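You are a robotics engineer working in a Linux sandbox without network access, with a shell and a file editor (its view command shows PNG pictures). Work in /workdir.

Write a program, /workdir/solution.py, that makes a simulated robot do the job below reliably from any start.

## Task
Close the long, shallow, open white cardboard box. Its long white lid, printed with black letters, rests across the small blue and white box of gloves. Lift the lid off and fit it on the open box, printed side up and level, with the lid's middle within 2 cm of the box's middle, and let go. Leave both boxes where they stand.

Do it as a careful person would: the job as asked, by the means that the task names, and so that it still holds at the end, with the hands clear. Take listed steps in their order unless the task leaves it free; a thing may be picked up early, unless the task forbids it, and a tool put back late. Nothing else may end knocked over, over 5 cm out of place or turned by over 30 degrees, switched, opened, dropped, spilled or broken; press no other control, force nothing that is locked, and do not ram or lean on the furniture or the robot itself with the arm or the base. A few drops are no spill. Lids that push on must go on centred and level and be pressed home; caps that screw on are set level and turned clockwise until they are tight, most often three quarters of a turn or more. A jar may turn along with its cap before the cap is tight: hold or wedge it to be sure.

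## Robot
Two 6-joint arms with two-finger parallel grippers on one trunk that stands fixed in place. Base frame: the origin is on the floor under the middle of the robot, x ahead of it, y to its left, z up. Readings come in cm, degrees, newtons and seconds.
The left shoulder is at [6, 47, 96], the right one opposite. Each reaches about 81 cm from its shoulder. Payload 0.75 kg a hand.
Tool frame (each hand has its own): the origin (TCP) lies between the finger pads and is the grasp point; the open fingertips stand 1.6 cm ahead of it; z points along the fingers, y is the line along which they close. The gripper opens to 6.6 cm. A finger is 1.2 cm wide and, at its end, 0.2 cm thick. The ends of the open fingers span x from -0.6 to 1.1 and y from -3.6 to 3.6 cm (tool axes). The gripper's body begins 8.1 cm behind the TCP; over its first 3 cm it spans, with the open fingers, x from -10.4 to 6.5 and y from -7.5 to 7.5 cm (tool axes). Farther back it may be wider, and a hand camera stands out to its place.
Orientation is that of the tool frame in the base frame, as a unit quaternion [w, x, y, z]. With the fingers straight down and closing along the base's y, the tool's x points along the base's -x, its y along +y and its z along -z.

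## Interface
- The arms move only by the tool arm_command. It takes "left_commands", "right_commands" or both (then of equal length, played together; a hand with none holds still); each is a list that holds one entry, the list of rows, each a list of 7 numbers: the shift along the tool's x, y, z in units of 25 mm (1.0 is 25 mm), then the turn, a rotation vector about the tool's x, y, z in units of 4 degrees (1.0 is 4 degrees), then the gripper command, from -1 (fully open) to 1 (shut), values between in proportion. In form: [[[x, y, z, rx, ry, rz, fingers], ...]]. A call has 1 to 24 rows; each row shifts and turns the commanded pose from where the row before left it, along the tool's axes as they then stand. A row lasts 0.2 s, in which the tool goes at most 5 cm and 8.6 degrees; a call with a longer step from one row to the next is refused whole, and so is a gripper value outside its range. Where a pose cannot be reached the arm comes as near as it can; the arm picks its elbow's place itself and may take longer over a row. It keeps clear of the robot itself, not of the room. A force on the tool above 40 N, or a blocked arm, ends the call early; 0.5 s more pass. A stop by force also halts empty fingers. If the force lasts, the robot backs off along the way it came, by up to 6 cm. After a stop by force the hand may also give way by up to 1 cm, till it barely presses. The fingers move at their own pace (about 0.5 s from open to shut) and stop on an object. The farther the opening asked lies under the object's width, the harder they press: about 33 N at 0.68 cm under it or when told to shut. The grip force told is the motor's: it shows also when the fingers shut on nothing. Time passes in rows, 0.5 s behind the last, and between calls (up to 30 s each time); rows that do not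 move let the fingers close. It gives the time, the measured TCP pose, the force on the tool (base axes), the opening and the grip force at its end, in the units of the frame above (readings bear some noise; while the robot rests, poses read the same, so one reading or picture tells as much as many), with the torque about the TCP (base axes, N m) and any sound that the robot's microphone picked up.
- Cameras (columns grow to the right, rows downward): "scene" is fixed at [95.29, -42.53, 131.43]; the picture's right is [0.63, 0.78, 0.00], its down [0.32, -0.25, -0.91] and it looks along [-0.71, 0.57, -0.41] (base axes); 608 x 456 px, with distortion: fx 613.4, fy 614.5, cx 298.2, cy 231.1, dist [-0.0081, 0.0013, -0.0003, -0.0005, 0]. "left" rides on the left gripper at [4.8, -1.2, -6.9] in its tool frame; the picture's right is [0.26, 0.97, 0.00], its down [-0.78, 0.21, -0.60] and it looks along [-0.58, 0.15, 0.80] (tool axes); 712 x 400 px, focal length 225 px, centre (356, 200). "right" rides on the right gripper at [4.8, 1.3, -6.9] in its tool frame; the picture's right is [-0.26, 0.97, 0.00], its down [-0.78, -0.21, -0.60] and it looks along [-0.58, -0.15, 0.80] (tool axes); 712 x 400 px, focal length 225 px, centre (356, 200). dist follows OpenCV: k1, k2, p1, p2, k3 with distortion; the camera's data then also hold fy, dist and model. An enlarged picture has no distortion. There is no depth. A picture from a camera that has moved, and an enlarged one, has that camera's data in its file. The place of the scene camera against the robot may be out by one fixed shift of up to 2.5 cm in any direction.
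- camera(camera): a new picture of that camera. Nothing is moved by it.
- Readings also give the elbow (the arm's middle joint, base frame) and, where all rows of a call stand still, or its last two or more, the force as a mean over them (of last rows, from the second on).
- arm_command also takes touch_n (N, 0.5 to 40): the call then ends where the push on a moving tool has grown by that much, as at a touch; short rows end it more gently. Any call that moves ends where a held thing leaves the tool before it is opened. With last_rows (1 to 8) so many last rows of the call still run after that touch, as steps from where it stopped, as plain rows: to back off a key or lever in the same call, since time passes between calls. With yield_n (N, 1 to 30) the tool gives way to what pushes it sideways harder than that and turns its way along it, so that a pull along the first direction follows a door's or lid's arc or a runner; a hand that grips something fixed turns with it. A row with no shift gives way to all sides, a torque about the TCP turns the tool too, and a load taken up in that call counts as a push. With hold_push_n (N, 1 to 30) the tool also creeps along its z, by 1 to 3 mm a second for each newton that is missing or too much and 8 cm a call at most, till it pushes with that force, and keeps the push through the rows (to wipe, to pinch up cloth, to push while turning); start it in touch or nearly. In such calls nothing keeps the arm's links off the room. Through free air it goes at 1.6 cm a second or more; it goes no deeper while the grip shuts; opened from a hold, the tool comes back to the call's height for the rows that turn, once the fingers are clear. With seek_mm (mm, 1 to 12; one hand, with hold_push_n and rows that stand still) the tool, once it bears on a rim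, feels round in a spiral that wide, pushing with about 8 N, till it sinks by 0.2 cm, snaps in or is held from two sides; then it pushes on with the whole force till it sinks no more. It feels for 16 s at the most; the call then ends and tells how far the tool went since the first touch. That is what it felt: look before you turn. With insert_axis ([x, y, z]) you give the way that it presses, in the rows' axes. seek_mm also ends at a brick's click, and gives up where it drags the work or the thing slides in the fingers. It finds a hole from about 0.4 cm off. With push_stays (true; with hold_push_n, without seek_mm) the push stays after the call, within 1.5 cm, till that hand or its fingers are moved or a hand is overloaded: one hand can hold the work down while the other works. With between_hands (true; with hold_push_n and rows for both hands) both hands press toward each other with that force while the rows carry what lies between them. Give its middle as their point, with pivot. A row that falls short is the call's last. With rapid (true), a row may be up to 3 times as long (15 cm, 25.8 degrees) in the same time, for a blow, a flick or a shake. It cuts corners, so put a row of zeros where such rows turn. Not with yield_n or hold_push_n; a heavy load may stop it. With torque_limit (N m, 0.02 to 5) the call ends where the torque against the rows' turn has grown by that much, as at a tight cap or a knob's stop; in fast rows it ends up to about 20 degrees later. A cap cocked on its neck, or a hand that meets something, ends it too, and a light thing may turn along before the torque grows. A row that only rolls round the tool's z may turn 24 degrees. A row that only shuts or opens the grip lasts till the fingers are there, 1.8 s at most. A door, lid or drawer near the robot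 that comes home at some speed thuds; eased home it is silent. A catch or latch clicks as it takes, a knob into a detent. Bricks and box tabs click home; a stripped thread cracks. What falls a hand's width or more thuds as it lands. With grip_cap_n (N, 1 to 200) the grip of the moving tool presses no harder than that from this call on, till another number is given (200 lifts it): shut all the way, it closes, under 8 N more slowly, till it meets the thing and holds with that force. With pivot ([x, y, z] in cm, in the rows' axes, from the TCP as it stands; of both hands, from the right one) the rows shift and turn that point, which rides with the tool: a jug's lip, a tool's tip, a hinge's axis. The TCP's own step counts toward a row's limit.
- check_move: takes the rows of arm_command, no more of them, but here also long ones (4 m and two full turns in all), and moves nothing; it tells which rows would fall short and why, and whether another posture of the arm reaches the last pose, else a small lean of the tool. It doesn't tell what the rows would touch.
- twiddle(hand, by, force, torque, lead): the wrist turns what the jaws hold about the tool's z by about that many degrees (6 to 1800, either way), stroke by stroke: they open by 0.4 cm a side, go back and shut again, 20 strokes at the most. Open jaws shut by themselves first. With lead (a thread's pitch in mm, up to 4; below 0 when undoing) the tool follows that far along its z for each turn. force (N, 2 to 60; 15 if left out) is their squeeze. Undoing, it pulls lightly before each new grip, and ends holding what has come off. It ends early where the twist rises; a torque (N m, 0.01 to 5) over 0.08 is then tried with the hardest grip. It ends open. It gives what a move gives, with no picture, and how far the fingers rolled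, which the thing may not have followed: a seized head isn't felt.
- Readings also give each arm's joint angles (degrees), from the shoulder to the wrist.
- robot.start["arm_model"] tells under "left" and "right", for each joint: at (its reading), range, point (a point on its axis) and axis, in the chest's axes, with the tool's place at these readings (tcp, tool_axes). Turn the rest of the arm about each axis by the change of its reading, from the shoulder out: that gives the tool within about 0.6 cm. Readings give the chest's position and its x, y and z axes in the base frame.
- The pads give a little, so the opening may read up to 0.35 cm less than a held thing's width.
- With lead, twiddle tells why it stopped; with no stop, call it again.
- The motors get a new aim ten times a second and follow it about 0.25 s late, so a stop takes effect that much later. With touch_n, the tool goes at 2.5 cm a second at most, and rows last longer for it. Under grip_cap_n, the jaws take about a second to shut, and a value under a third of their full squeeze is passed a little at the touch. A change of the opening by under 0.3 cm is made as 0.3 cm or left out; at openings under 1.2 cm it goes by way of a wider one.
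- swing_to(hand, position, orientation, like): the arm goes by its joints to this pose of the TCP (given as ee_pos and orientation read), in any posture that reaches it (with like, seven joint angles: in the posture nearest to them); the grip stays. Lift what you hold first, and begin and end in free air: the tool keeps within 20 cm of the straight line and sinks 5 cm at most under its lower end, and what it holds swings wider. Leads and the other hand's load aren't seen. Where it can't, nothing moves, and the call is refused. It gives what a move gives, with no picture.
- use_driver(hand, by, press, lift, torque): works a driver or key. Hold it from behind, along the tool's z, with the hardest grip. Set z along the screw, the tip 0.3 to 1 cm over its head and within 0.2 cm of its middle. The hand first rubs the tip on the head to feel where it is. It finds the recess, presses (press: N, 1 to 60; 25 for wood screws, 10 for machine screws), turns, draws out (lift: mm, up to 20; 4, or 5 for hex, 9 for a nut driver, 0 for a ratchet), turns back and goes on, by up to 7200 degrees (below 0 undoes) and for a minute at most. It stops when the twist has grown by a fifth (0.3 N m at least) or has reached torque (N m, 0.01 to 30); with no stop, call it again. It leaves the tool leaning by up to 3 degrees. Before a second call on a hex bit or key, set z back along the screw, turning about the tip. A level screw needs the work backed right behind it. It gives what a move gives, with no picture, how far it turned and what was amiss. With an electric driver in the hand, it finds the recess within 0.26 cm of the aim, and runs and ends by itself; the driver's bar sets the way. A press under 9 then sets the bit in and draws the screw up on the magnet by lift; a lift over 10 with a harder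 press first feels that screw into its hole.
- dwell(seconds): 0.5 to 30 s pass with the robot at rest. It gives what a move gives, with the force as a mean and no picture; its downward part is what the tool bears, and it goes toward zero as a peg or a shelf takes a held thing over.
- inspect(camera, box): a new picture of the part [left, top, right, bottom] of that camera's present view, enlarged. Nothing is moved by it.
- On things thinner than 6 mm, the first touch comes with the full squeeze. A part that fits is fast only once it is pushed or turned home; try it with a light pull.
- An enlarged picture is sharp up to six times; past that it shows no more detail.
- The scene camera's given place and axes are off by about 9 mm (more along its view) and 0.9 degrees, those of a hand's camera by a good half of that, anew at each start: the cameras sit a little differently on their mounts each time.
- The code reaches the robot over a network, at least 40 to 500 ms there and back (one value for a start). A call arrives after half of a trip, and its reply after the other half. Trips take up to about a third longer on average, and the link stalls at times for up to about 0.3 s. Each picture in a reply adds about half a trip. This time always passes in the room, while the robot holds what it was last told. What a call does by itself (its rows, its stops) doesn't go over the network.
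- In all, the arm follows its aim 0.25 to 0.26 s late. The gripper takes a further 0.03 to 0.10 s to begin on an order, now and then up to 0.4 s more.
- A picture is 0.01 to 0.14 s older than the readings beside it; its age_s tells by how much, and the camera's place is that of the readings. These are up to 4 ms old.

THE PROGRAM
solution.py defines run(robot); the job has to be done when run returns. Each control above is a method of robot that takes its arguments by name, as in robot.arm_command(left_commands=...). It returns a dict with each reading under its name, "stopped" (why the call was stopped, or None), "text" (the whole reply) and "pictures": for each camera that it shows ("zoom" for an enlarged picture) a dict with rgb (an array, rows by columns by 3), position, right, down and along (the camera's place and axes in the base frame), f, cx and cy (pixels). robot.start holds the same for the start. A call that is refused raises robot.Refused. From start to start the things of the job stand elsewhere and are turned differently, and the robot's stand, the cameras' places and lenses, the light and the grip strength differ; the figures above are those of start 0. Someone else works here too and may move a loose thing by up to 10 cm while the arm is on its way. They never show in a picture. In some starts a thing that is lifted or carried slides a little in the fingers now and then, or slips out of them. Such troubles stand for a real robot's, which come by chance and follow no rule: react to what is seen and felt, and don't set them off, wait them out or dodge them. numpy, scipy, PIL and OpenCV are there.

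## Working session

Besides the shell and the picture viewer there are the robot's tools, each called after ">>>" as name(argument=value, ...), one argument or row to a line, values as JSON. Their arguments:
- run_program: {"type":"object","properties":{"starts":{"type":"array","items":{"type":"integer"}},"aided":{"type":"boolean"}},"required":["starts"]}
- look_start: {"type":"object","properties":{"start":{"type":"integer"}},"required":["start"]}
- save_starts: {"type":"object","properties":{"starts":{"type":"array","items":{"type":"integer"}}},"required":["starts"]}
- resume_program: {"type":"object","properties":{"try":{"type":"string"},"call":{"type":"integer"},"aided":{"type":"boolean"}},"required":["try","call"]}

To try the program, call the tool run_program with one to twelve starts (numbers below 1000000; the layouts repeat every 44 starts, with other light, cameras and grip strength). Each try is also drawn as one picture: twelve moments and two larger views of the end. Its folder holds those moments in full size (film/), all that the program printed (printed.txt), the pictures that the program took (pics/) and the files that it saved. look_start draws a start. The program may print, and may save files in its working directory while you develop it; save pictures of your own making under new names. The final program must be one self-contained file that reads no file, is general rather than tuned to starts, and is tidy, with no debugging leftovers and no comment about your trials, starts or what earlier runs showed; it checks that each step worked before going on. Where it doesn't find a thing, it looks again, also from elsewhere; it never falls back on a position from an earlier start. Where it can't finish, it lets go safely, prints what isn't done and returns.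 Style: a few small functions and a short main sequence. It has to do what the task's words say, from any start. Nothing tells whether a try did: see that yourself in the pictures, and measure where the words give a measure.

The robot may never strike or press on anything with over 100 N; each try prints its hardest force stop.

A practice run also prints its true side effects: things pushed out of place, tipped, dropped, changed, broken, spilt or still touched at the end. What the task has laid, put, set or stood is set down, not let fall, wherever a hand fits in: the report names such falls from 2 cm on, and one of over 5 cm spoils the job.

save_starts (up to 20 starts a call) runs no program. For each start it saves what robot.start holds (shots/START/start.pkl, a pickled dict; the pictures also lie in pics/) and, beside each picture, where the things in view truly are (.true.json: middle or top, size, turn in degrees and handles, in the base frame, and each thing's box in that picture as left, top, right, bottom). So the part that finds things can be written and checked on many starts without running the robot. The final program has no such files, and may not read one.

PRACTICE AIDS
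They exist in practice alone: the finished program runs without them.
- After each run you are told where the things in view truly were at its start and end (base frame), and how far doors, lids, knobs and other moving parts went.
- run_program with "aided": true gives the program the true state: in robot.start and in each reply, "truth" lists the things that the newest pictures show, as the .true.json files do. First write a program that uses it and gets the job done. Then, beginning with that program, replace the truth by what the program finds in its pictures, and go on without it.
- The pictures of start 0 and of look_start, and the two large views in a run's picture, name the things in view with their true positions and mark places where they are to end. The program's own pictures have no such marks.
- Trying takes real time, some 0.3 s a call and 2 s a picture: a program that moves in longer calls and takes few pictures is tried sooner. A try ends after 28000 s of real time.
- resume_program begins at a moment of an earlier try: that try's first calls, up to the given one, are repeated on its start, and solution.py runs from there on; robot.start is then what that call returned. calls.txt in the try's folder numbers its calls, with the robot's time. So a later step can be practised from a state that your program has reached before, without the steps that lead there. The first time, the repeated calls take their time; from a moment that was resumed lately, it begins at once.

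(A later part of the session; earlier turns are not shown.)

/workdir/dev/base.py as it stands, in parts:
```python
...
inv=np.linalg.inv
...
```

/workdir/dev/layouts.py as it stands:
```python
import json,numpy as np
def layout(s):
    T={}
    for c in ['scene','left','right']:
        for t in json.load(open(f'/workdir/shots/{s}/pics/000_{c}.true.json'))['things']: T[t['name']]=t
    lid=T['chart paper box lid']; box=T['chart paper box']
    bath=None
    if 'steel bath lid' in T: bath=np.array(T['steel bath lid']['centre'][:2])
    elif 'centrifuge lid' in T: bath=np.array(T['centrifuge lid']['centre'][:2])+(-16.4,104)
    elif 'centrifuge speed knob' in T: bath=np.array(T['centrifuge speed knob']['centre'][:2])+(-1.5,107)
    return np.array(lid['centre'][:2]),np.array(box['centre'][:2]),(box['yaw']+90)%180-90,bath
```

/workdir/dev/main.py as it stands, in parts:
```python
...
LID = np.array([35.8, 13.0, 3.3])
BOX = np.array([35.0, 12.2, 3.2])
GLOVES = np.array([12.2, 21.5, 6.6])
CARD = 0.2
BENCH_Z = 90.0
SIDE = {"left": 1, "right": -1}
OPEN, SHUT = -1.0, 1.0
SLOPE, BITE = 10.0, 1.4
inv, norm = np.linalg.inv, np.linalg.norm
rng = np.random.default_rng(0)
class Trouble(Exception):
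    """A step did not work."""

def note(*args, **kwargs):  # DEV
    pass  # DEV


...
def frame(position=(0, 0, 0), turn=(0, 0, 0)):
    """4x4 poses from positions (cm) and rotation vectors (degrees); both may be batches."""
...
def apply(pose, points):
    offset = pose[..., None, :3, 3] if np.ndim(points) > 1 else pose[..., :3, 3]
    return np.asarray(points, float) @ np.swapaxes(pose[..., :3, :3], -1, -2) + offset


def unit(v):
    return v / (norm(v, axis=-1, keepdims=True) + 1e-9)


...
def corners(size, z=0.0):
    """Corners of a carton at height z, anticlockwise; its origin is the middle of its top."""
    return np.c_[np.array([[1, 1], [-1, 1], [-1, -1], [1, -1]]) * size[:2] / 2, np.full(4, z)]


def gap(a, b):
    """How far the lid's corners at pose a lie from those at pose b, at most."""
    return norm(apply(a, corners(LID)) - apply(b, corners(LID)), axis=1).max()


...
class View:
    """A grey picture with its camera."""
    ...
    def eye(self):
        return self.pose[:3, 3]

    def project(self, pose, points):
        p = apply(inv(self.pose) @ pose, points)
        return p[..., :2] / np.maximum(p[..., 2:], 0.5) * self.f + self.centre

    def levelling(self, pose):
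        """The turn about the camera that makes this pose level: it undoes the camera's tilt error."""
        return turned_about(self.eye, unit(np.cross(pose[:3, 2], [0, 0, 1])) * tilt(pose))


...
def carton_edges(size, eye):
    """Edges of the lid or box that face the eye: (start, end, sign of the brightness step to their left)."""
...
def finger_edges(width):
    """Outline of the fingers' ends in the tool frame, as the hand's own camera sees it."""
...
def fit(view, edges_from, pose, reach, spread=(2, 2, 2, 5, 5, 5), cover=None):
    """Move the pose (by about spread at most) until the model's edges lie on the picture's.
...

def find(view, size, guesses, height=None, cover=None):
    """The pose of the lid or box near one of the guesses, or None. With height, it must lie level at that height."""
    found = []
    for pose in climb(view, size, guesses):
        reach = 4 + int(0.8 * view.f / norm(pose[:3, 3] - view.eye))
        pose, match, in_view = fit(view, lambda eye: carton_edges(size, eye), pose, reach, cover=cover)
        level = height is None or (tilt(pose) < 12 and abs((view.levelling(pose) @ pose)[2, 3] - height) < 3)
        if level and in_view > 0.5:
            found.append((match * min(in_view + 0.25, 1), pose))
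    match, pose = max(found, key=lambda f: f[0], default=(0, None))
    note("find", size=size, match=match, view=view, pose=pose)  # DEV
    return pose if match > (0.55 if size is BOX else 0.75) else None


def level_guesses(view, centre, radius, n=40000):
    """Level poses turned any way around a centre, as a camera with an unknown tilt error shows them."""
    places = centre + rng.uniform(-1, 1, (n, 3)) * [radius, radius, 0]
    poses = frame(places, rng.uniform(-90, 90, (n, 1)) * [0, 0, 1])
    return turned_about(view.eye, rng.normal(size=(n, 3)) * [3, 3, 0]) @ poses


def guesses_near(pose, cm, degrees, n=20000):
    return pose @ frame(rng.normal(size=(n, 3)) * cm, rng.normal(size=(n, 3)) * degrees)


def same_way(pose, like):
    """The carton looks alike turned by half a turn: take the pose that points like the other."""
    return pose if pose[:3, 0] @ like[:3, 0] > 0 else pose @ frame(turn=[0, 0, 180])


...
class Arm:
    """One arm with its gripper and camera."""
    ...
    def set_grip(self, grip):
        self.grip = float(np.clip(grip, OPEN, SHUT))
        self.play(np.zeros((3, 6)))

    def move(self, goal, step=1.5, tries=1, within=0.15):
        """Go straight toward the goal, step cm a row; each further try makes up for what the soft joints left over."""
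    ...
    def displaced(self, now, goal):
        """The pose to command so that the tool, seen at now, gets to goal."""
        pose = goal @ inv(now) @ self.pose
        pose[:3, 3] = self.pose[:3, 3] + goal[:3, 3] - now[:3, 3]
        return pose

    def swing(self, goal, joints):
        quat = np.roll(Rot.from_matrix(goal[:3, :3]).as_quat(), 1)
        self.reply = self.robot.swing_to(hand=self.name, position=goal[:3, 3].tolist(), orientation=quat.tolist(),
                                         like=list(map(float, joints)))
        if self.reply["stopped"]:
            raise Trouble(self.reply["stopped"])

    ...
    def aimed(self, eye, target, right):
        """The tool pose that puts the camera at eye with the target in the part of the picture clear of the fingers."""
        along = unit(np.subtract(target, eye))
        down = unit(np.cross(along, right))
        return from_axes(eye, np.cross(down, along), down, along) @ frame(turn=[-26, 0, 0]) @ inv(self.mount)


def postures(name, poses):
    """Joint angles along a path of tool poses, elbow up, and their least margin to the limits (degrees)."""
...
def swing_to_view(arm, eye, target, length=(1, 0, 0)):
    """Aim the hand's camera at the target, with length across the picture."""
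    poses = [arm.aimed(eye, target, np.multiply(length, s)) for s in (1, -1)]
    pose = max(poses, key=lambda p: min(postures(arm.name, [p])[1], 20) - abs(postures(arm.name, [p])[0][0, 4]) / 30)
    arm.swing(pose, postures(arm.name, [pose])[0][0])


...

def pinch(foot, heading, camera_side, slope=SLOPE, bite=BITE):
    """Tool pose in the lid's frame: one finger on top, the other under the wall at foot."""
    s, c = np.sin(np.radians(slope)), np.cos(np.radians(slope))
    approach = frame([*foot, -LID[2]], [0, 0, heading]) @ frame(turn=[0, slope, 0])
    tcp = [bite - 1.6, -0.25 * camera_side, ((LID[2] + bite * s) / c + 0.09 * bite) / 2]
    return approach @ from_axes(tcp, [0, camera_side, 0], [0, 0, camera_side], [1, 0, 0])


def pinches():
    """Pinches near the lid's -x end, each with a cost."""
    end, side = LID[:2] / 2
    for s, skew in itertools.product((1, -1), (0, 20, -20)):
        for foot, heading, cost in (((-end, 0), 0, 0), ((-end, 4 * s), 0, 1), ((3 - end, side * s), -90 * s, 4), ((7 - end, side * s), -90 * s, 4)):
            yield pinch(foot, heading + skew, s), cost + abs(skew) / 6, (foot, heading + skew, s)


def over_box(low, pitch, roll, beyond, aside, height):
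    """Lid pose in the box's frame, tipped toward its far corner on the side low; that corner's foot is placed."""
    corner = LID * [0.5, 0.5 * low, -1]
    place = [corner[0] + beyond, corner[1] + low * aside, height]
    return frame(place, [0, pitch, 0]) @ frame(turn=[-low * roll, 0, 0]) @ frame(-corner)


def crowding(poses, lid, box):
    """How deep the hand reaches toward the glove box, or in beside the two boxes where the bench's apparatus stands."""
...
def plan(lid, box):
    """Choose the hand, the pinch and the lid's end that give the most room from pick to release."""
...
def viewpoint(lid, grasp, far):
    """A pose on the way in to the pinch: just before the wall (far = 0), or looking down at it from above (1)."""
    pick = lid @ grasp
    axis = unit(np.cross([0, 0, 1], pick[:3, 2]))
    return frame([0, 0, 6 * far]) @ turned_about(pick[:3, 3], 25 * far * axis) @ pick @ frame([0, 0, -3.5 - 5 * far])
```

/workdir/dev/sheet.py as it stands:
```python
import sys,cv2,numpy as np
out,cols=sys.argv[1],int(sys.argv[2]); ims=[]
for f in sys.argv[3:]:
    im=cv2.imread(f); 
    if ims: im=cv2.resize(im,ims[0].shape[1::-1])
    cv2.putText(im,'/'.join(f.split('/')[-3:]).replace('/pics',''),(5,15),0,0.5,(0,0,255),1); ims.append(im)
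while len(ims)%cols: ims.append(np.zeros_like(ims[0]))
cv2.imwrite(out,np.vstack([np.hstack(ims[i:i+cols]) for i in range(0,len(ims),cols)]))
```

```bash
cd /workdir; cat > dev/tv2.py <<'E'
import sys,pickle,glob,time
exec(open('/workdir/dev/main.py').read())
np.set_printoptions(precision=1,suppress=True,linewidth=200)
last={}
def note(tag,**k): last.update(k)
def tpose(t): return frame(np.array(t['centre'])+[0,0,t['size'][2]/2],[0,0,t['yaw']])
def yaw(T): return np.degrees(np.arctan2(T[1,0],T[0,0]))
for f in sorted(sum([glob.glob(a) for a in sys.argv[1:]],[])):
    d=pickle.load(open(f,'rb')); v=View(d['pic'],np.eye(4)); o=f[5:-4]; cover=None
    for n,size,h in (('chart paper box lid',LID,99.9),('chart paper box',BOX,93.2)):
        t=next((t for t in d['truth'] if t['name']==n),None)
        t0=time.time(); p=find(v,size,level_guesses(v,[50,5,h],32,100000),h,cover); dt=time.time()-t0
        o+=f' | {n[-3:]} {dt:.1f}s m{last["match"]:.2f} '
        if p is not None and t:
            lv=v.levelling(p)@p; T=tpose(t); cover=p
            o+=f'err{lv[:3,3]-T[:3,3]} {(yaw(lv)-yaw(T)+90)%180-90:.1f}'
    print(o)
E
python3 dev/tv2.py 'runs/006_*/r?.pkl' 'runs/006_*/l?.pkl' 'runs/007_*/[rl][bl].pkl'
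```

```text
006_start0/l1 | lid 0.6s m0.58  | box 0.4s m0.76 err[-1.2 -2.2 -0.3] -4.3
006_start0/l2 | lid 0.4s m0.58  | box 0.4s m0.74 err[-1.6 -1.3 -1.7] -3.8
006_start0/r1 | lid 0.4s m0.96 err[-0.3 -0.3 -0.6] 0.2 | box 0.5s m0.51 
006_start0/r2 | lid 0.4s m0.54  | box 0.4s m0.74 err[ 0.1 -0.9 -1.4] -0.6
006_start0/r3 | lid 0.4s m0.72  | box 0.4s m0.72 err[-0.7 -0.  -0.8] 0.3
006_start18/l1 | lid 0.5s m0.00  | box 0.5s m0.60 err[ 0.7  4.5 -2.3] 0.9
006_start18/l2 | lid 0.4s m0.59  | box 0.4s m0.75 err[-0.   0.7 -1.5] 1.4
006_start18/r1 | lid 0.4s m0.65  | box 0.5s m0.65 err[2.7 4.3 1.9] -1.6
006_start18/r2 | lid 0.4s m0.90 err[ 4.1 -1.  -0.1] -3.2 | box 0.5s m0.68 err[ 1.3 -2.1 -2.3] -2.5
006_start18/r3 | lid 0.4s m0.61  | box 0.5s m0.70 err[2.4 5.1 0.2] -0.7
006_start25/l1 | lid 0.5s m0.93 err[ 0.3  0.4 -0.7] 1.0 | box 0.4s m0.00 
006_start25/l2 | lid 0.4s m0.93 err[ 0.6  0.3 -0.2] 0.6 | box 0.4s m0.41 
006_start25/r1 | lid 0.5s m0.91 err[ 0.6 -0.6 -0.4] -1.7 | box 0.5s m0.51 
006_start25/r2 | lid 0.4s m0.86 err[-0.8 -0.8 -0.1] -1.5 | box 0.4s m0.67 err[0.2 0.1 0.3] -1.8
006_start25/r3 | lid 0.4s m0.86 err[ 0.1 -0.1 -0.3] -1.4 | box 0.5s m0.68 err[ 1.   0.6 -0.3] -1.4
006_start28/l1 | lid 0.4s m0.50  | box 0.5s m0.67 err[ 1.4 -1.1  1.1] 0.2
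006_start28/l2 | lid 0.4s m0.74  | box 0.5s m0.67 err[ 1.3 -1.3  0.6] 0.8
006_start28/r1 | lid 0.4s m0.94 err[-0.8  0.4 -0.5] 1.0 | box 0.4s m0.71 err[-1.3  0.7 -0.4] 1.0
006_start28/r2 | lid 0.4s m0.64  | box 0.5s m0.71 err[-1.4  1.3 -1.7] 0.5
006_start28/r3 | lid 0.5s m0.00  | box 0.4s m0.75 err[-1.   0.7 -0.3] 1.0
006_start4/l1 | lid 0.5s m0.55  | box 0.5s m0.00 
006_start4/l2 | lid 0.5s m0.95 err[-1.3  0.4 -0.6] -0.2 | box 0.4s m0.25 
006_start4/r1 | lid 0.4s m0.91 err[ 0.6  0.4 -0.2] -0.3 | box 0.5s m0.60 err[ 0.8  0.5 -0.3] -0.6
006_start4/r2 | lid 0.5s m0.60  | box 0.4s m0.65 err[ 2.  -0.5  0.2] -2.0
006_start4/r3 | lid 0.4s m0.56  | box 0.5s m0.70 err[ 0.9  0.9 -0.4] -0.2
006_start9/l1 | lid 0.4s m0.90 err[ 2.   0.8 -1.4] 2.5 | box 0.5s m0.69 err[ 9.8 -2.1  2.4] 2.0
006_start9/l2 | lid 0.4s m0.81 err[11.  32.6 -1.4] -29.2 | box 0.4s m0.00 
006_start9/r1 | lid 0.5s m0.96 err[ 0.3 -0.3 -1. ] -0.6 | box 0.5s m0.47 
006_start9/r2 | lid 0.5s m0.92 err[ 1.8 -1.2  0.4] -1.0 | box 0.5s m0.49 
006_start9/r3 | lid 0.4s m0.48  | box 0.4s m0.60 err[ 0.7  0.1 -0.9] -1.1
007_start1/lb | lid 0.4s m0.68  | box 0.4s m0.79 err[-0.8  1.1 -0. ] 0.3
007_start1/rb | lid 0.4s m0.73  | box 0.4s m0.68 err[ 0.2  0.3 -0.7] -3.7
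007_start1/rl | lid 0.4s m0.97 err[ 0.3 -0.5 -0.1] -2.9 | box 0.4s m0.30 
007_start13/lb | lid 0.4s m0.49  | box 0.4s m0.66 err[ 0.7 -0.2 -0.6] -0.6
007_start13/rb | lid 0.4s m0.63  | box 0.3s m0.70 err[-1.6  1.1 -1.3] 3.6
007_start13/rl | lid 0.4s m0.89 err[-1.3  1.1 -1.3] 3.4 | box 0.4s m0.65 err[-2.3  1.7 -1.1] 4.0
007_start18/lb | lid 0.4s m0.73  | box 0.4s m0.69 err[ 0.7  1.5 -1. ] 1.0
007_start18/rb | lid 0.4s m0.67  | box 0.4s m0.73 err[ 0.2  0.5 -2. ] -1.5
007_start18/rl | lid 0.5s m0.90 err[ 0.9 -1.9 -1.4] -2.1 | box 0.4s m0.58 err[ 1.  -1.6 -2.8] -3.0
007_start4/lb | lid 0.4s m0.64  | box 0.4s m0.90 err[-1.2  0.2 -0.6] -0.7
007_start4/rb | lid 0.5s m0.00  | box 0.4s m0.67 err[ 0.6  0.9 -0.5] -0.2
007_start4/rl | lid 0.4s m0.89 err[ 0.8  0.4 -0.2] -0.7 | box 0.5s m0.00 
```

```bash
cd /workdir; cat > dev/draw.py <<'E'
def draw(im,view,size,pose,col):
    for a,b,s in carton_edges(size,apply(inv(pose),view.eye)):
        P=apply(inv(view.pose)@pose,np.linspace(a,b,20)); ok=P[:,2]>1
        if ok.sum()>1:
            p=np.clip(view.project(pose,np.linspace(a,b,20)[ok]),-5000,5000); cv2.line(im,tuple((p[0]*16).astype(int).tolist()),tuple((p[-1]*16).astype(int).tolist()),col,1,cv2.LINE_AA,4)
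E
python3 - <<'E'
s=open('/workdir/dev/tv2.py').read()
s=s.replace("last={}","last={}; exec(open('/workdir/dev/draw.py').read())").replace("cover=None\n","cover=None; im=d['pic']['rgb'][:,:,::-1].copy()\n")
s=s.replace("        if p is not None and t:","        if last['pose'] is not None: draw(im,v,size,last['pose'],(0,0,255) if size is LID else (0,200,0))\n        if p is not None and t:").replace("    print(o)","    print(o); cv2.imwrite(f[:-4]+'_d.png',im)")
open('/workdir/dev/tv2.py','w').write(s)
E
python3 dev/tv2.py 'runs/006_start9/[lr][12].pkl' 'runs/006_start0/r1.pkl' 'runs/007_start1/rl.pkl'; python3 dev/sheet.py /tmp/a.png 2 runs/006_start9/[lr][12]_d.png runs/006_start0/r1_d.png runs/007_start1/rl_d.png
```

```text
006_start0/r1 | lid 0.5s m0.96 err[-0.3 -0.3 -0.6] 0.2 | box 0.5s m0.52 
006_start9/l1 | lid 0.4s m0.90 err[ 2.   0.8 -1.4] 2.5 | box 0.5s m0.69 err[ 9.9 -2.6  2.5] 2.0
006_start9/l2 | lid 0.4s m0.76 err[14.1 35.6 -2.1] -28.3 | box 0.5s m0.80 err[ 0.2  1.2 -1.4] 1.3
006_start9/r1 | lid 0.4s m0.96 err[ 0.3 -0.3 -1. ] -0.5 | box 0.4s m0.47 
006_start9/r2 | lid 0.4s m0.92 err[ 1.8 -1.2  0.4] -1.0 | box 0.4s m0.61 err[ 2.9  4.2 -1.6] -1.3
007_start1/rl | lid 0.5s m0.97 err[ 0.3 -0.5 -0.1] -2.9 | box 0.4s m0.33 
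```

View /tmp/a.png

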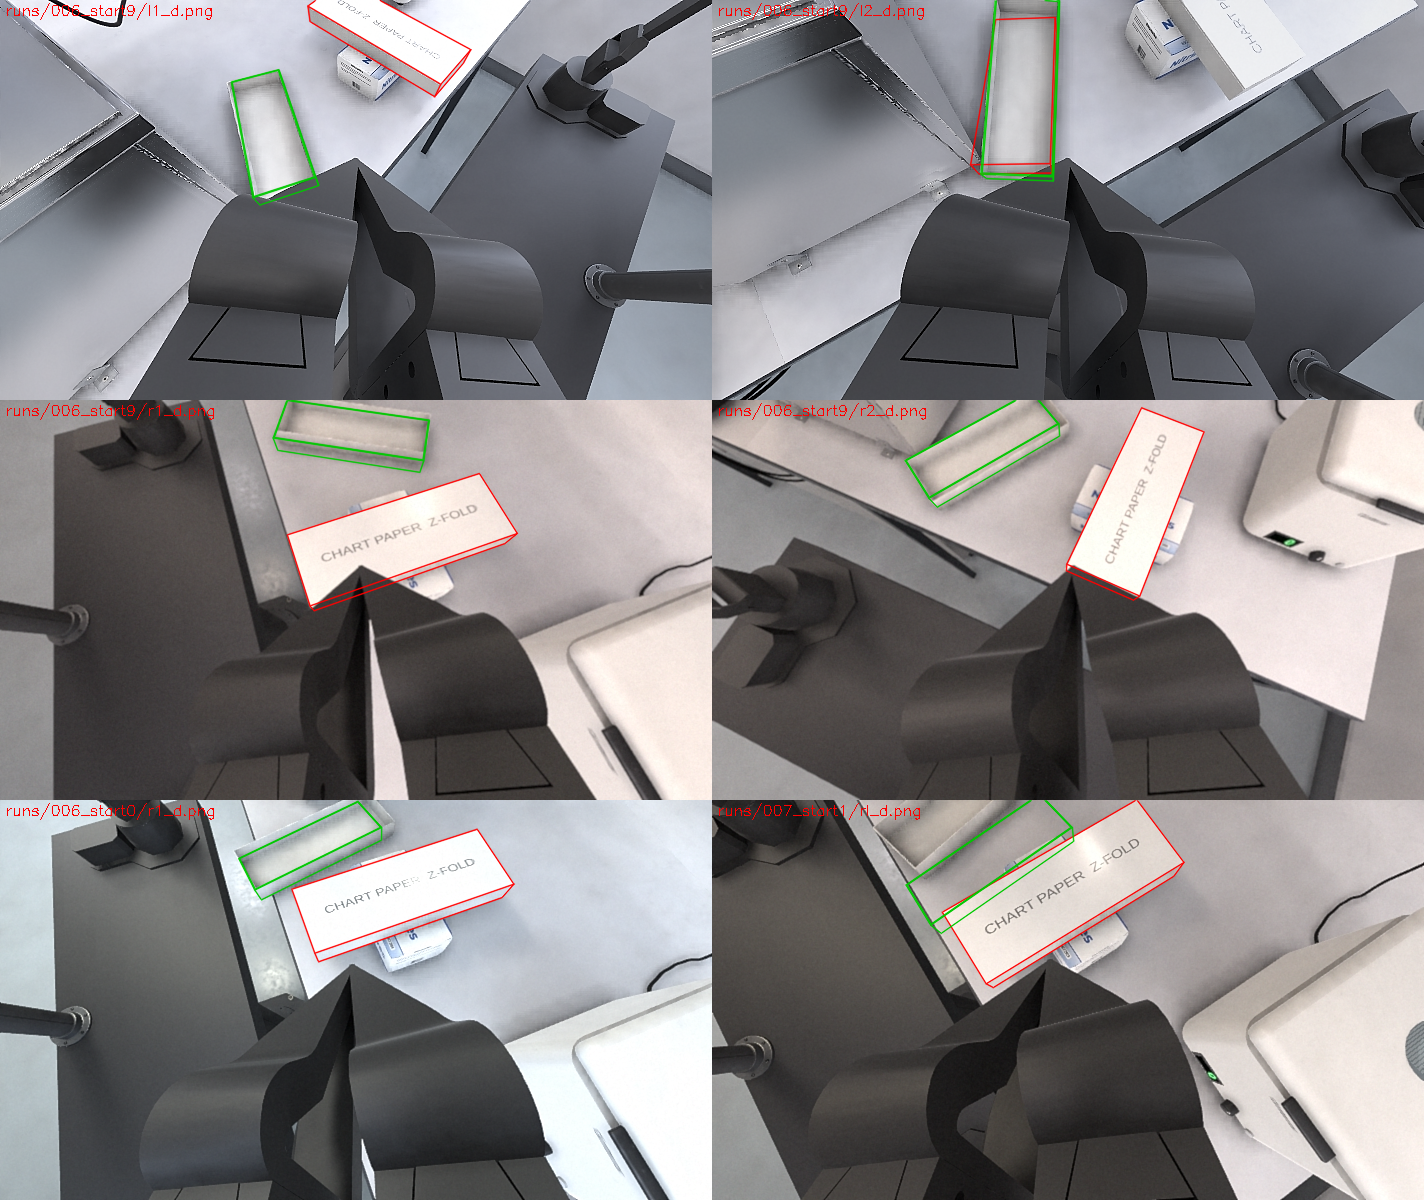

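```bash
cd /workdir; python3 dev/tv2.py 'runs/007_*/[rl]bz.pkl'; python3 dev/sheet.py /tmp/a.png 2 runs/007_*/[lr]bz_d.png
```

```text
007_start1/lbz | lid 0.6s m0.72  | box 0.4s m0.89 err[-0.6  0.7  0.3] 0.4
007_start1/rbz | lid 0.6s m0.60  | box 0.4s m0.82 err[ 0.9  0.3 -0.3] -2.8
007_start13/lbz | lid 0.5s m0.47  | box 0.4s m0.76 err[ 1.3 -0.5  0.1] -0.7
007_start13/rbz | lid 0.5s m0.47  | box 0.5s m0.74 err[-1.5  1.4 -0.9] 3.7
007_start18/lbz | lid 0.4s m0.00  | box 0.4s m0.76 err[ 0.4  0.5 -1.5] 1.7
007_start18/rbz | lid 0.4s m0.66  | box 0.5s m0.84 err[ 0.8  0.4 -1.9] -1.4
007_start4/lbz | lid 0.4s m0.60  | box 0.4s m0.90 err[-1.   0.2 -0.6] -0.7
007_start4/rbz | lid 0.4s m0.49  | box 0.5s m0.78 err[ 0.8  0.9 -0.3] -0.3
```

View /tmp/a.png

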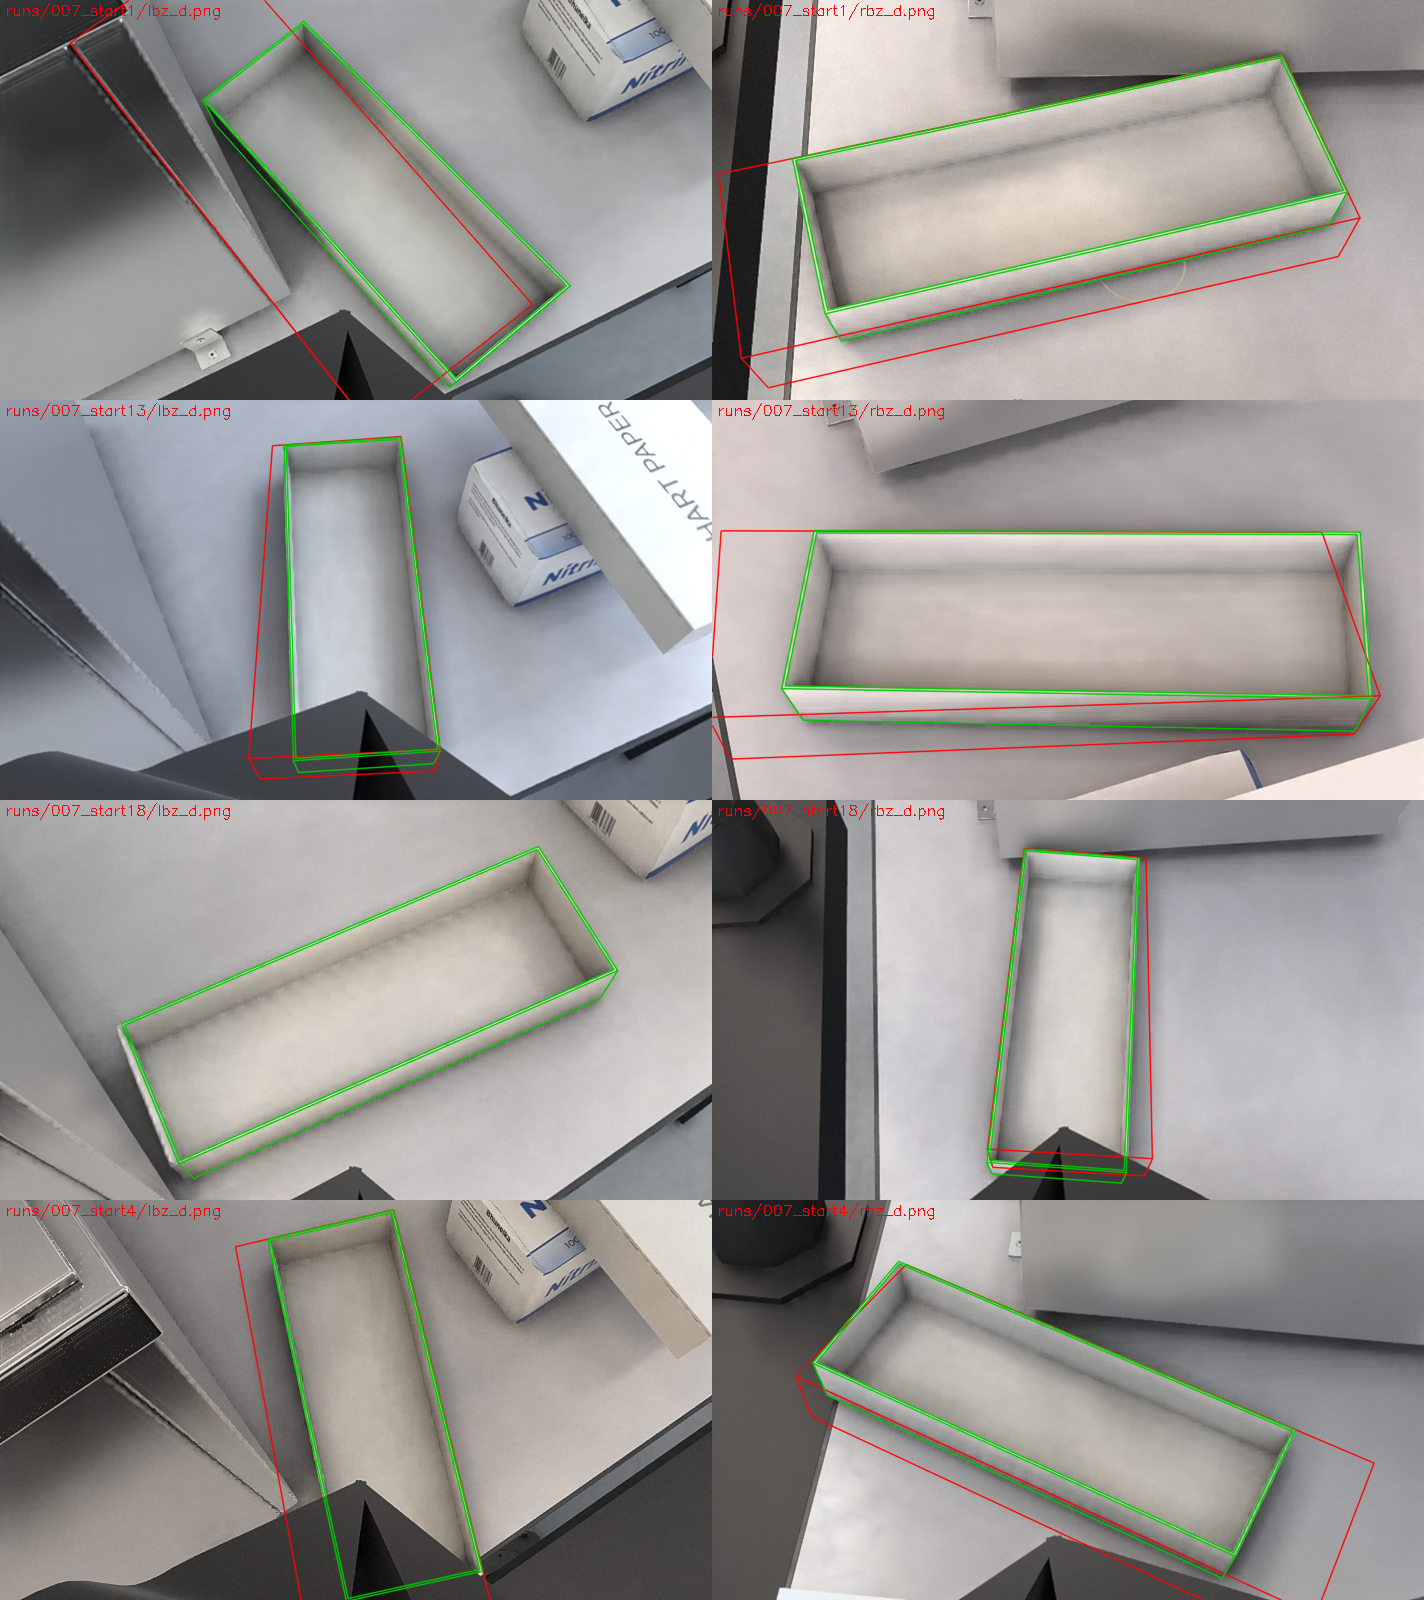

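```bash
cd /workdir; python3 - <<'E'
s=open('dev/main.py').read()
s=s.replace('''def find(view, size, guesses, height=None, cover=None):
    """The pose of the lid or box near one of the guesses, or None. With height, it must lie level at that height."""''','''def find(view, size, guesses, least, height=None):
    """The pose of the lid or box near one of the guesses, or None. With height, it must lie level at that height."""''')
s=s.replace("pose, reach, cover=cover)\n        level","pose, reach)\n        level")
s=s.replace("return pose if match > (0.55 if size is BOX else 0.75) else None","return pose if match > least else None")
s=s.replace("def level_guesses(view, centre, radius, n=40000):","def level_guesses(view, centre, radius, n=80000):")
s=s.replace("SLOPE, BITE = 10.0, 1.4\n","BITE = 1.4\n")
s=s.replace("def pinch(foot, heading, camera_side, slope=SLOPE, bite=BITE):","def pinch(foot, heading, camera_side, slope, bite=BITE):")
s=s.replace("yield pinch(foot, heading + skew, s), cost","yield pinch(foot, heading + skew, s, 17 if heading else 11), cost")
s+='''

def vantage(arm, box, low):
    """A pose of the free hand from which its camera sees the box and the lid above it, large and past the fingers."""
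    points = np.vstack([apply(box, corners(BOX, -BOX[2])), apply(box @ over_box(low, 10, 6, 0, 2, 2), corners(LID))])
    target, options = points.mean(0), []
    for x, y, z, sign in itertools.product(range(20, 60, 4), range(-25, 40, 5), (126, 132), (1, -1)):
        along = unit(target - [x, y, z])
        for right in (box[:3, 0], np.cross(along, [0, 0, 1])):
            pose = arm.aimed([x, y, z], target, sign * right)
            rows = arm.whole.project(arm.whole.pose @ inv(pose @ arm.mount), points)[:, 1]
            joints, margin = postures(arm.name, [pose])
            cost = norm(target - [x, y, z]) + max(0, np.ptp(rows) - 125) / 2 + abs(joints[0, 4]) / 30
            cost += 60 * abs(along[2] + 0.82) + 10 * abs(along @ box[:3, 0]) + 20 * max(0, SIDE[arm.name] * along[1])
            if margin > 15 and not crowding([pose], frame(), box):
                options.append((cost, pose, joints[0]))
    if not options:
        raise Trouble("the free hand has no view of the box")
    return min(options, key=lambda option: option[0])[1:]


# ---------------------------------------------------------------- the job

def around(pose, size, margin):
    return apply(pose, np.vstack([corners(size + 2 * margin, z) for z in (0, -size[2])]))


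def spot(arm, size, centre, radius):
    """Find the lid or box level near centre, then measure it enlarged. Gives its levelled pose and the levelling."""
    view = arm.look()
    pose = find(view, size, level_guesses(view, centre, radius), 0.45, centre[2])
    if pose is not None:
        view = arm.look(around(pose, size, 3))
        pose = find(view, size, level_guesses(view, pose[:3, 3], 7), 0.65 if size is BOX else 0.8, centre[2])
    return None if pose is None else (view.levelling(pose) @ pose, view.levelling(pose))


def survey(arms, size, height, lookouts):
    """Look over the bench from one place after another until the thing is found."""
    for name, eye, target in lookouts:
        swing_to_view(arms[name], eye, [*target, height])
        found = spot(arms[name], size, np.array([*target, height]), 30)
        if found:
            return found[0]
    raise Trouble("the %s is nowhere to be seen" % ("box" if size is BOX else "lid"))


class Watcher:
    """The free hand, held still, whose camera measures the lid against the box."""

    def __init__(self, arm, box, low):
        self.arm = arm
        arm.swing(*vantage(arm, box, low))
        found = spot(arm, BOX, box[:3, 3], 14)
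        if not found:
            raise Trouble("the box is not where it was")
        self.box, self.level = same_way(found[0], box), found[1]

    def see(self, expected):
        """The lid's pose; the box's is brought up to date too."""
        view = self.arm.look(np.vstack([around(self.box, BOX, 0), around(expected, LID, 1)]))
        view.pose = self.level @ view.pose
        for cm in (1, 3):
            lid = find(view, LID, guesses_near(expected, cm, 2 * cm), 0.7)
            if lid is not None:
                break
        else:
            raise Trouble("the lid is not where it should be")
        box, match, in_view = fit(view, lambda eye: carton_edges(BOX, eye), self.box, 10, (0.5, 0.5, 0.02, 0.02, 0.02, 1), lid)
        note("see", view=view, lid=lid, box=box, old=self.box, match=match, in_view=in_view)  # DEV
        return same_way(lid, expected)


def calibrate(arm):
    """Find where the camera really sits from the outline of the open fingers."""
    view = arm.look()
    view.grey, view.dark = cv2.GaussianBlur(np.float32(view.grey > 1.2 * view.dark), (0, 0), 1) * 50, -1
    seen, match, _ = fit(view, lambda eye: finger_edges(arm.width), arm.pose, 30, (0.5, 0.5, 0.5, 0.3, 0.3, 0.3))
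    note("fingers", view=view, arm=arm, seen=seen, match=match)  # DEV
    if match > 0.75:
        arm.mount_error = arm.mount_error @ inv(view.pose) @ arm.pose @ inv(seen) @ view.pose


def sight(arm, lid, cm):
    """The lid as the taking hand's own camera sees it."""
    view = arm.look()
    seen = find(view, LID, guesses_near(lid, cm, 2 * cm), 0.7)
    if seen is None:
        raise Trouble("the lid is not where it was")
    return same_way(seen, lid)


def take(arm, lid, grasp, joints):
    """Steer the open fingers round the lid's wall by sight, and pinch it."""
    first = viewpoint(lid, grasp, 1)
    arm.swing(frame([0, 0, max(0, 116 - first[2, 3])]) @ first, joints)
    arm.set_grip(OPEN)
    arm.move(first, step=3, tries=2)
    calibrate(arm)
    lid = sight(arm, lid, 3)
    arm.move(viewpoint(lid, grasp, 0.4), tries=2)
    lid = sight(arm, lid, 1)
    arm.move(viewpoint(lid, grasp, 0), tries=3)
    for _ in range(2):
        view = arm.look()
        lid, match, in_view = fit(view, lambda eye: carton_edges(LID, eye), lid, 16, (0.7, 0.7, 0.7, 1.5, 1.5, 1.5))
        note("near", view=view, pose=lid, match=match, in_view=in_view, off=inv(arm.pose) @ lid @ grasp)  # DEV
        arm.move(lid @ grasp, step=1, tries=3)
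    arm.set_grip(SHUT)
    note("state", tag="pinched", arm=arm)  # DEV
    if not 2.8 < arm.width < 4.2:
        raise Trouble("the fingers missed the lid")


class Carrier:
    """The hand that holds the lid, steered by what the watcher sees."""

    def __init__(self, arm, grasp, watcher):
        self.arm, self.grasp, self.watcher, self.in_hand = arm, grasp, watcher, inv(grasp)

    @property
    def lid(self):
        return self.arm.pose @ self.in_hand

    def look(self):
        self.in_hand = inv(self.arm.pose) @ self.watcher.see(self.lid)

    def steer(self, goal, within, tries=3, step=1.0):
        """Bring the lid to a pose in the box's frame."""
        for _ in range(tries):
            target = self.watcher.box @ goal
            self.arm.move(self.arm.displaced(self.lid @ self.grasp, target @ self.grasp), step, tries=2)
            self.look()
            note("steer", carrier=self, goal=goal)  # DEV
            if gap(self.lid, self.watcher.box @ goal) < within:
                break


def put_on(carrier, low):
    """Hook the lid's far corner over the box, lower its far end, draw it snug and slip the fingers off."""
    arm = carrier.arm
    arm.move(frame([0, 0, 4]) @ arm.pose, tries=2)
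    note("state", tag="lifted", arm=arm)  # DEV
    carrier.steer(over_box(low, 0, 0, -1, 5, 6), 2.0, step=2)
    carrier.steer(over_box(low, 0, 0, 0, 0.7, 6), 1.0)
    carrier.steer(over_box(low, 8, 6, 1, 0.6, 1.5), 0.5)
    carrier.steer(over_box(low, 9, 6, 1, 0.6, -1.2), 0.5)
    carrier.steer(over_box(low, 9, 6, 1, -0.2, -1.2), 0.5, tries=2)
    carrier.steer(over_box(low, 9, 0, 1, 0, -2.2), 0.5, tries=2)
    carrier.steer(over_box(low, 9, 0, -0.4, 0, -2.2), 0.5, tries=2)
    finger = LID[0] / 2 - carrier.grasp[0, 3]
    carrier.steer(over_box(low, np.degrees(3.7 / finger), 0, -0.4, 0, -2.7), 0.4)
    arm.set_grip(1 - 2 * (arm.width + 0.7) / 6.6)
    note("state", tag="opened", arm=arm)  # DEV
    arm.move(arm.pose @ frame([0, 0, -4]), step=0.5)
    note("state", tag="withdrawn", arm=arm)  # DEV
    arm.move(frame([0, 0, 10]) @ arm.pose)
    return carrier.watcher.see(carrier.watcher.box @ frame([0, 0, CARD]))


LID_LOOKOUTS = (("right", (36, -30, 133), (48, 0)), ("right", (22, -12, 136), (52, -8)), ("left", (24, 20, 133), (50, 5)))
BOX_LOOKOUTS = (("right", (42, -14, 130), (48, 19)), ("right", (26, -10, 134), (48, 19)), ("left", (24, 34, 133), (50, 15)),
                ("right", (36, -30, 133), (48, -5)))


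def run(robot):
    note("start", robot=robot)  # DEV
    arms = {name: Arm(robot, name) for name in SIDE}
    try:
        for arm in arms.values():
            arm.grip = SHUT
            arm.move(frame([min(0, 27 - arm.pose[0, 3]), 0, 10]) @ arm.pose, step=4)
        lid = survey(arms, LID, BENCH_Z + GLOVES[2] + LID[2], LID_LOOKOUTS)
        box = survey(arms, BOX, BENCH_Z + BOX[2], BOX_LOOKOUTS)
        _, name, lid, box, grasp, low, joints, tag = plan(lid, box)
        note("plan", name=name, tag=tag, lid=lid, box=box)  # DEV
        holder, free = arms[name], arms["left" if name == "right" else "right"]
        watcher = Watcher(free, box, low)
        take(holder, lid, grasp, joints)
        lid = put_on(Carrier(holder, grasp, watcher), low)
        note("end", rel=inv(watcher.box) @ lid)  # DEV
    except (Trouble, robot.Refused) as trouble:
        print("Not done:", trouble)
'''
s=s.replace('''def note(*args, **kwargs):  # DEV
    pass  # DEV''','''def note(what, **kwargs):  # DEV
    pass  # DEV''')
open('dev/main.py','w').write(s)
E
cat > dev/hooks.py <<'E'

import pickle
np.set_printoptions(precision=2, suppress=True, linewidth=200)
D = dict(n=0, truth={}, log=None, calls=0)
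def say(*a):
    print(*a, file=D['log'], flush=True)
def tpose(name):
    t = D['truth'].get(name)
    if not t: return None
    return frame(np.array(t['centre']) + [0, 0, t['size'][2] / 2], [0, 0, t['yaw']])
def tstr():
    return ' '.join(f"[{n[-3:]} {t['centre']} y{t['yaw']} t{t['tilt']} z{t['foot_top_z']}]" for n, t in D['truth'].items() if n.startswith('chart'))
def pstr(T):
    y, p, r = Rot.from_matrix(T[:3, :3]).as_euler('ZYX', degrees=True)
    return f'{T[:3,3]} ypr {y:.1f} {p:.1f} {r:.1f}'
def save(view, items, tag):
    im = view.picture['rgb'][:, :, ::-1].copy()
    for edges, pose, col in items:
        if pose is None: continue
        if isinstance(edges, np.ndarray): edges = carton_edges(edges, apply(inv(pose), view.eye))
        for a, b, s in edges:
            ok = apply(inv(view.pose) @ pose, np.linspace(a, b, 40))[:, 2] > 1
            if ok.sum() > 1:
                p = np.clip(view.project(pose, np.linspace(a, b, 40)[ok]), -5000, 5000)
                cv2.line(im, tuple((p[0] * 16).astype(int).tolist()), tuple((p[-1] * 16).astype(int).tolist()), col, 1, cv2.LINE_AA, 4)
    cv2.imwrite(f"d{D['n']:02d}_{tag}.jpg", im)
    pickle.dump(dict(pic=view.picture, pose=view.pose, items=items, truth=dict(D['truth'])), open(f"d{D['n']:02d}_{tag}.pkl", 'wb'))
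def note(what, **k):
    if what == 'start':
        D['log'] = open('log.txt', 'w'); D['truth'] = {t['name']: t for t in k['robot'].start.get('truth', [])}; say(tstr())
    elif what == 'look':
        D['n'] += 1; D['truth'].update({t['name']: t for t in k['reply'].get('truth', [])})
    elif what == 'find':
        size, pose, view = k['size'], k['pose'], k['view']; name = 'lid' if size is LID else 'box'
        say(f"{D['n']} find {name} m{k['match']:.2f}", '' if pose is None else pstr(pose))
        save(view, [(size, pose, (0, 0, 255))], name)
    elif what == 'see':
        say(f"{D['n']} see box m{k['match']:.2f} v{k['in_view']:.2f}", pstr(inv(k['old']) @ k['box']))
        save(k['view'], [(LID, k['lid'], (0, 0, 255)), (BOX, k['box'], (0, 200, 0))], 'lid')
    elif what == 'fingers':
        say(f"{D['n']} fingers m{k['match']:.2f}", pstr(inv(k['arm'].pose) @ k['seen']))
        save(k['view'], [(finger_edges(k['arm'].width), k['seen'], (0, 0, 255))], 'fing')
    elif what == 'near':
        say(f"{D['n']} near m{k['match']:.2f} v{k['in_view']:.2f} off", pstr(k['off']))
        save(k['view'], [(LID, k['pose'], (0, 0, 255))], 'near')
    elif what == 'state':
        a = k['arm']; D['truth'].update({t['name']: t for t in a.reply.get('truth', [])})
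        say(k['tag'], a.reply['time_s'], a.pose[:3, 3], 'w', a.width, a.reply[a.name + '_finger_force'], tstr())
    elif what == 'steer':
        c = k['carrier']; rel = inv(c.watcher.box) @ c.lid
        say('  steer', pstr(rel), '| goal', pstr(k['goal']), f"gap {gap(rel, k['goal']):.2f} w {c.arm.width}\n       ", tstr())
    elif what == 'plan':
        say('plan', k['name'], k['tag'], pstr(k['lid']), pstr(k['box']))
    elif what == 'end':
        say('end', pstr(k['rel']), tstr())
    else:
        say(what, *(f'{a}={pstr(v) if getattr(v, "shape", 0) == (4, 4) else v}' for a, v in k.items()))
E
cat > mk.sh <<'E'
cd /workdir; cat dev/main.py dev/hooks.py > solution.py; python3 -m py_compile solution.py
E
sh mk.sh
cat > dev/tvant.py <<'E'
import sys,time,pickle; sys.path.insert(0,'/workdir/dev')
from layouts import layout
exec(open('/workdir/dev/main.py').read())
np.set_printoptions(precision=0,suppress=True,linewidth=200)
class R: pass
for s in range(0,32):
    r=R(); r.start=pickle.load(open(f'/workdir/shots/{s}/start.pkl','rb'))
    l,b,yaw,bath=layout(s); t=time.time()
    o=plan(frame([*l,99.9]),frame([*b,93.2],[0,0,yaw])); a=Arm(r,'left' if o[1]=='right' else 'right')
    p,j=vantage(a,o[3],o[5]); print(s,b,round(yaw),a.name,(p@a.mount)[:3,3],j,f'{time.time()-t:.1f}s')
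E
python3 dev/tvant.py
```

```text
0 [45. 20.] 10 right [ 44. -10. 126.] [ 32.  18.   0.  59.  44.  71. 108.] 0.7s
1 [45. 20.] 13 left [ 24.  35. 132.] [ 45. -19.   0.  70. -10. 101. -43.] 0.7s
2 [65. 16.] -5 left [ 32.  25. 132.] [ 57.   1.   0.  56. -34.  94. -56.] 0.7s
3 [52. 20.] 28 left [ 28.  30. 132.] [ 47.  -4.   0.  55. -17. 104. -30.] 0.7s
4 [39. 19.] -22 left [ 20.  30. 132.] [ 74. -18.   0.  75. -28. 106. -61.] 0.7s
5 [40. 22.] -1 left [ 20.  15. 132.] [ 73.  -5.   0.  61. -28. 110. 128.] 0.7s
6 [44. 12.] 21 left [ 24.  35. 132.] [ 38. -20.   0.  69.   3.  99. -39.] 0.7s
7 [52. 27.] 6 right [ 48. -10. 126.] [ 30.  23.   0.  54.  49.  66. 107.] 0.7s
8 [44. 18.] 8 left [ 20.  10. 132.] [ 79.   2.   0.  55. -36. 109. 141.] 0.7s
9 [55. 22.] -31 right [ 44.  -5. 126.] [ 43.  18.   0.  59.  23.  55. 143.] 0.7s
10 [50. 15.] -26 left [ 24.  15. 132.] [ 61.  -3.   0.  57. -20.  99.  95.] 0.7s
11 [50. 11.] 1 left [ 24.  10. 132.] [ 70.   1.   0.  57. -29.  96. 133.] 0.7s
12 [39. 24.] -6 left [ 28.  35. 132.] [ 40. -11.   0.  63.  -5. 110. -69.] 0.7s
13 [50. 18.] -21 left [ 24.  15. 132.] [ 63.  -3.   0.  57. -23. 102.  99.] 0.7s
14 [41. 25.] -10 left [ 20.  30. 132.] [ 73. -15.   0.  73. -34. 111. -53.] 0.6s
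15 [54.  6.] -18 left [ 24.  10. 132.] [ 66.  -0.   0.  58. -24.  90. 110.] 0.6s
16 [47. 22.] -12 right [ 36.  -5. 132.] [ 50.  11.   0.  54.  14.  67. 149.] 0.6s
17 [64. 12.] 6 left [ 32.  10. 132.] [ 60.   6.   0.  54. -31.  87. 131.] 0.6s
18 [46. 16.] 80 left [ 24.  25. 132.] [ 49.  -3.   0.  53. -10. 108.  17.] 0.6s
19 [57. 10.] -22 left [ 28.  20. 132.] [ 69.   3.   0.  57. -38.  97. -67.] 0.6s
20 [56. 22.] -8 right [ 48. -10. 126.] [ 32.  20.   0.  57.  41.  60. 116.] 0.6s
21 [61. 16.] 11 right [ 36.  -5. 132.] [ 51.  14.   0.  48.  -1.  69. 119.] 0.6s
22 [47. 14.] -26 left [ 20.  15. 132.] [ 69.  -7.   0.  63. -24.  99. 101.] 0.6s
23 [54. 19.] -5 right [ 48. -10. 126.] [ 31.  22.   0.  52.  39.  68. 116.] 0.6s
24 [50. 24.] 13 right [ 48. -10. 126.] [ 30.  25.   0.  50.  48.  71. 108.] 0.7s
25 [36. 31.] -16 left [ 20.  20. 126.] [ 67. -13.   0.  78. -26. 110. 109.] 0.7s
26 [43. 20.] -15 left [ 20.  25. 132.] [ 78.  -8.   0.  67. -37. 110. -55.] 0.7s
27 [50. 18.] -2 right [ 40. -10. 132.] [ 38.  13.   0.  51.  26.  75. 121.] 0.7s
28 [63. 13.] -28 left [ 32.  20. 132.] [ 64.   4.   0.  58. -40.  93. -80.] 0.7s
29 [59. 16.] 2 left [ 28.  10. 132.] [ 66.   6.   0.  50. -34.  98. 124.] 0.7s
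30 [40. 24.] 5 right [ 36.  -5. 132.] [ 46.  15.   0.  48.  27.  75. 132.] 0.7s
31 [54. 31.] 2 right [ 44.  -5. 126.] [ 40.  18.   0.  62.  38.  50. 121.] 0.7s
```

>>> run_program(
  starts=[0,1],
  aided=true,
)

```text
start 0: the program ran to its end; ended at 29 s after 31 calls; force stops 0; side effects: none; picture: runs/008_start0/film.png
truly, at the start (base frame, cm): chart paper box lid middle [54.0, -5.1, 98.2], turned 0.0 degrees; chart paper box middle [44.8, 19.5, 91.6], turned -170.0 degrees; box of nitrile gloves middle [54.0, -5.1, 93.3], turned -90.0 degrees; steel bath lid middle [56.5, 56.0, 120.7], turned -90.0 degrees
truly, at the end (base frame, cm): chart paper box lid middle [54.0, -5.1, 98.2], turned 0.0 degrees; chart paper box middle [44.8, 19.5, 91.6], turned -170.0 degrees; box of nitrile gloves middle [54.0, -5.1, 93.3], turned -90.0 degrees
truly, parts that move: centrifuge lid turns from 0 (shut) to 100 (open) degrees: -0 at the start, -0 to -0 on the way, -0 at the end; centrifuge speed knob turns from 0 (shut) to 270 (open) degrees: 0 at the start, 0 to 0 on the way, 0 at the end
Not done: the fingers missed the lid

start 1: the program ran to its end; ended at 39 s after 35 calls; force stops 0; side effects: shelf cover lid is still touched; shelf cover lid does not stay where it was left; picture: runs/008_start1/film.png
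truly, at the start (base frame, cm): chart paper box lid middle [49.0, -12.0, 98.2], turned 0.0 degrees; chart paper box middle [45.3, 19.5, 91.6], turned 13.0 degrees; centrifuge power button middle [53.7, -61.4, 92.6], slid to -0.0 (shut 0.0, open 0.2); centrifuge lid middle [67.9, -53.0, 107.6], turned to -0.0 degrees (shut 0.0, open 100.0); box of nitrile gloves middle [49.0, -12.0, 93.3], turned -90.0 degrees; centrifuge middle [68.2, -53.0, 98.0], turned -90.0 degrees; steel bath lid middle [51.5, 51.0, 120.7], turned -90.0 degrees
truly, at the end (base frame, cm): chart paper box lid middle [44.9, 15.8, 99.6], turned 15.0 degrees; chart paper box middle [45.3, 19.5, 91.6], turned 13.0 degrees; box of nitrile gloves middle [49.0, -12.0, 93.3], turned -90.0 degrees; warming bath return hose middle [62.3, 38.0, 128.3]; steel bath lid middle [51.5, 51.0, 120.7], turned -90.0 degrees
truly, parts that move: centrifuge power button slides from 0 (shut) to 2 (open) mm: -0 at the start, -0 to -0 on the way, -0 at the end; centrifuge lid turns from 0 (shut) to 100 (open) degrees: -0 at the start, -0 to -0 on the way, -0 at the end
Not done: the lid is not where it should be
```

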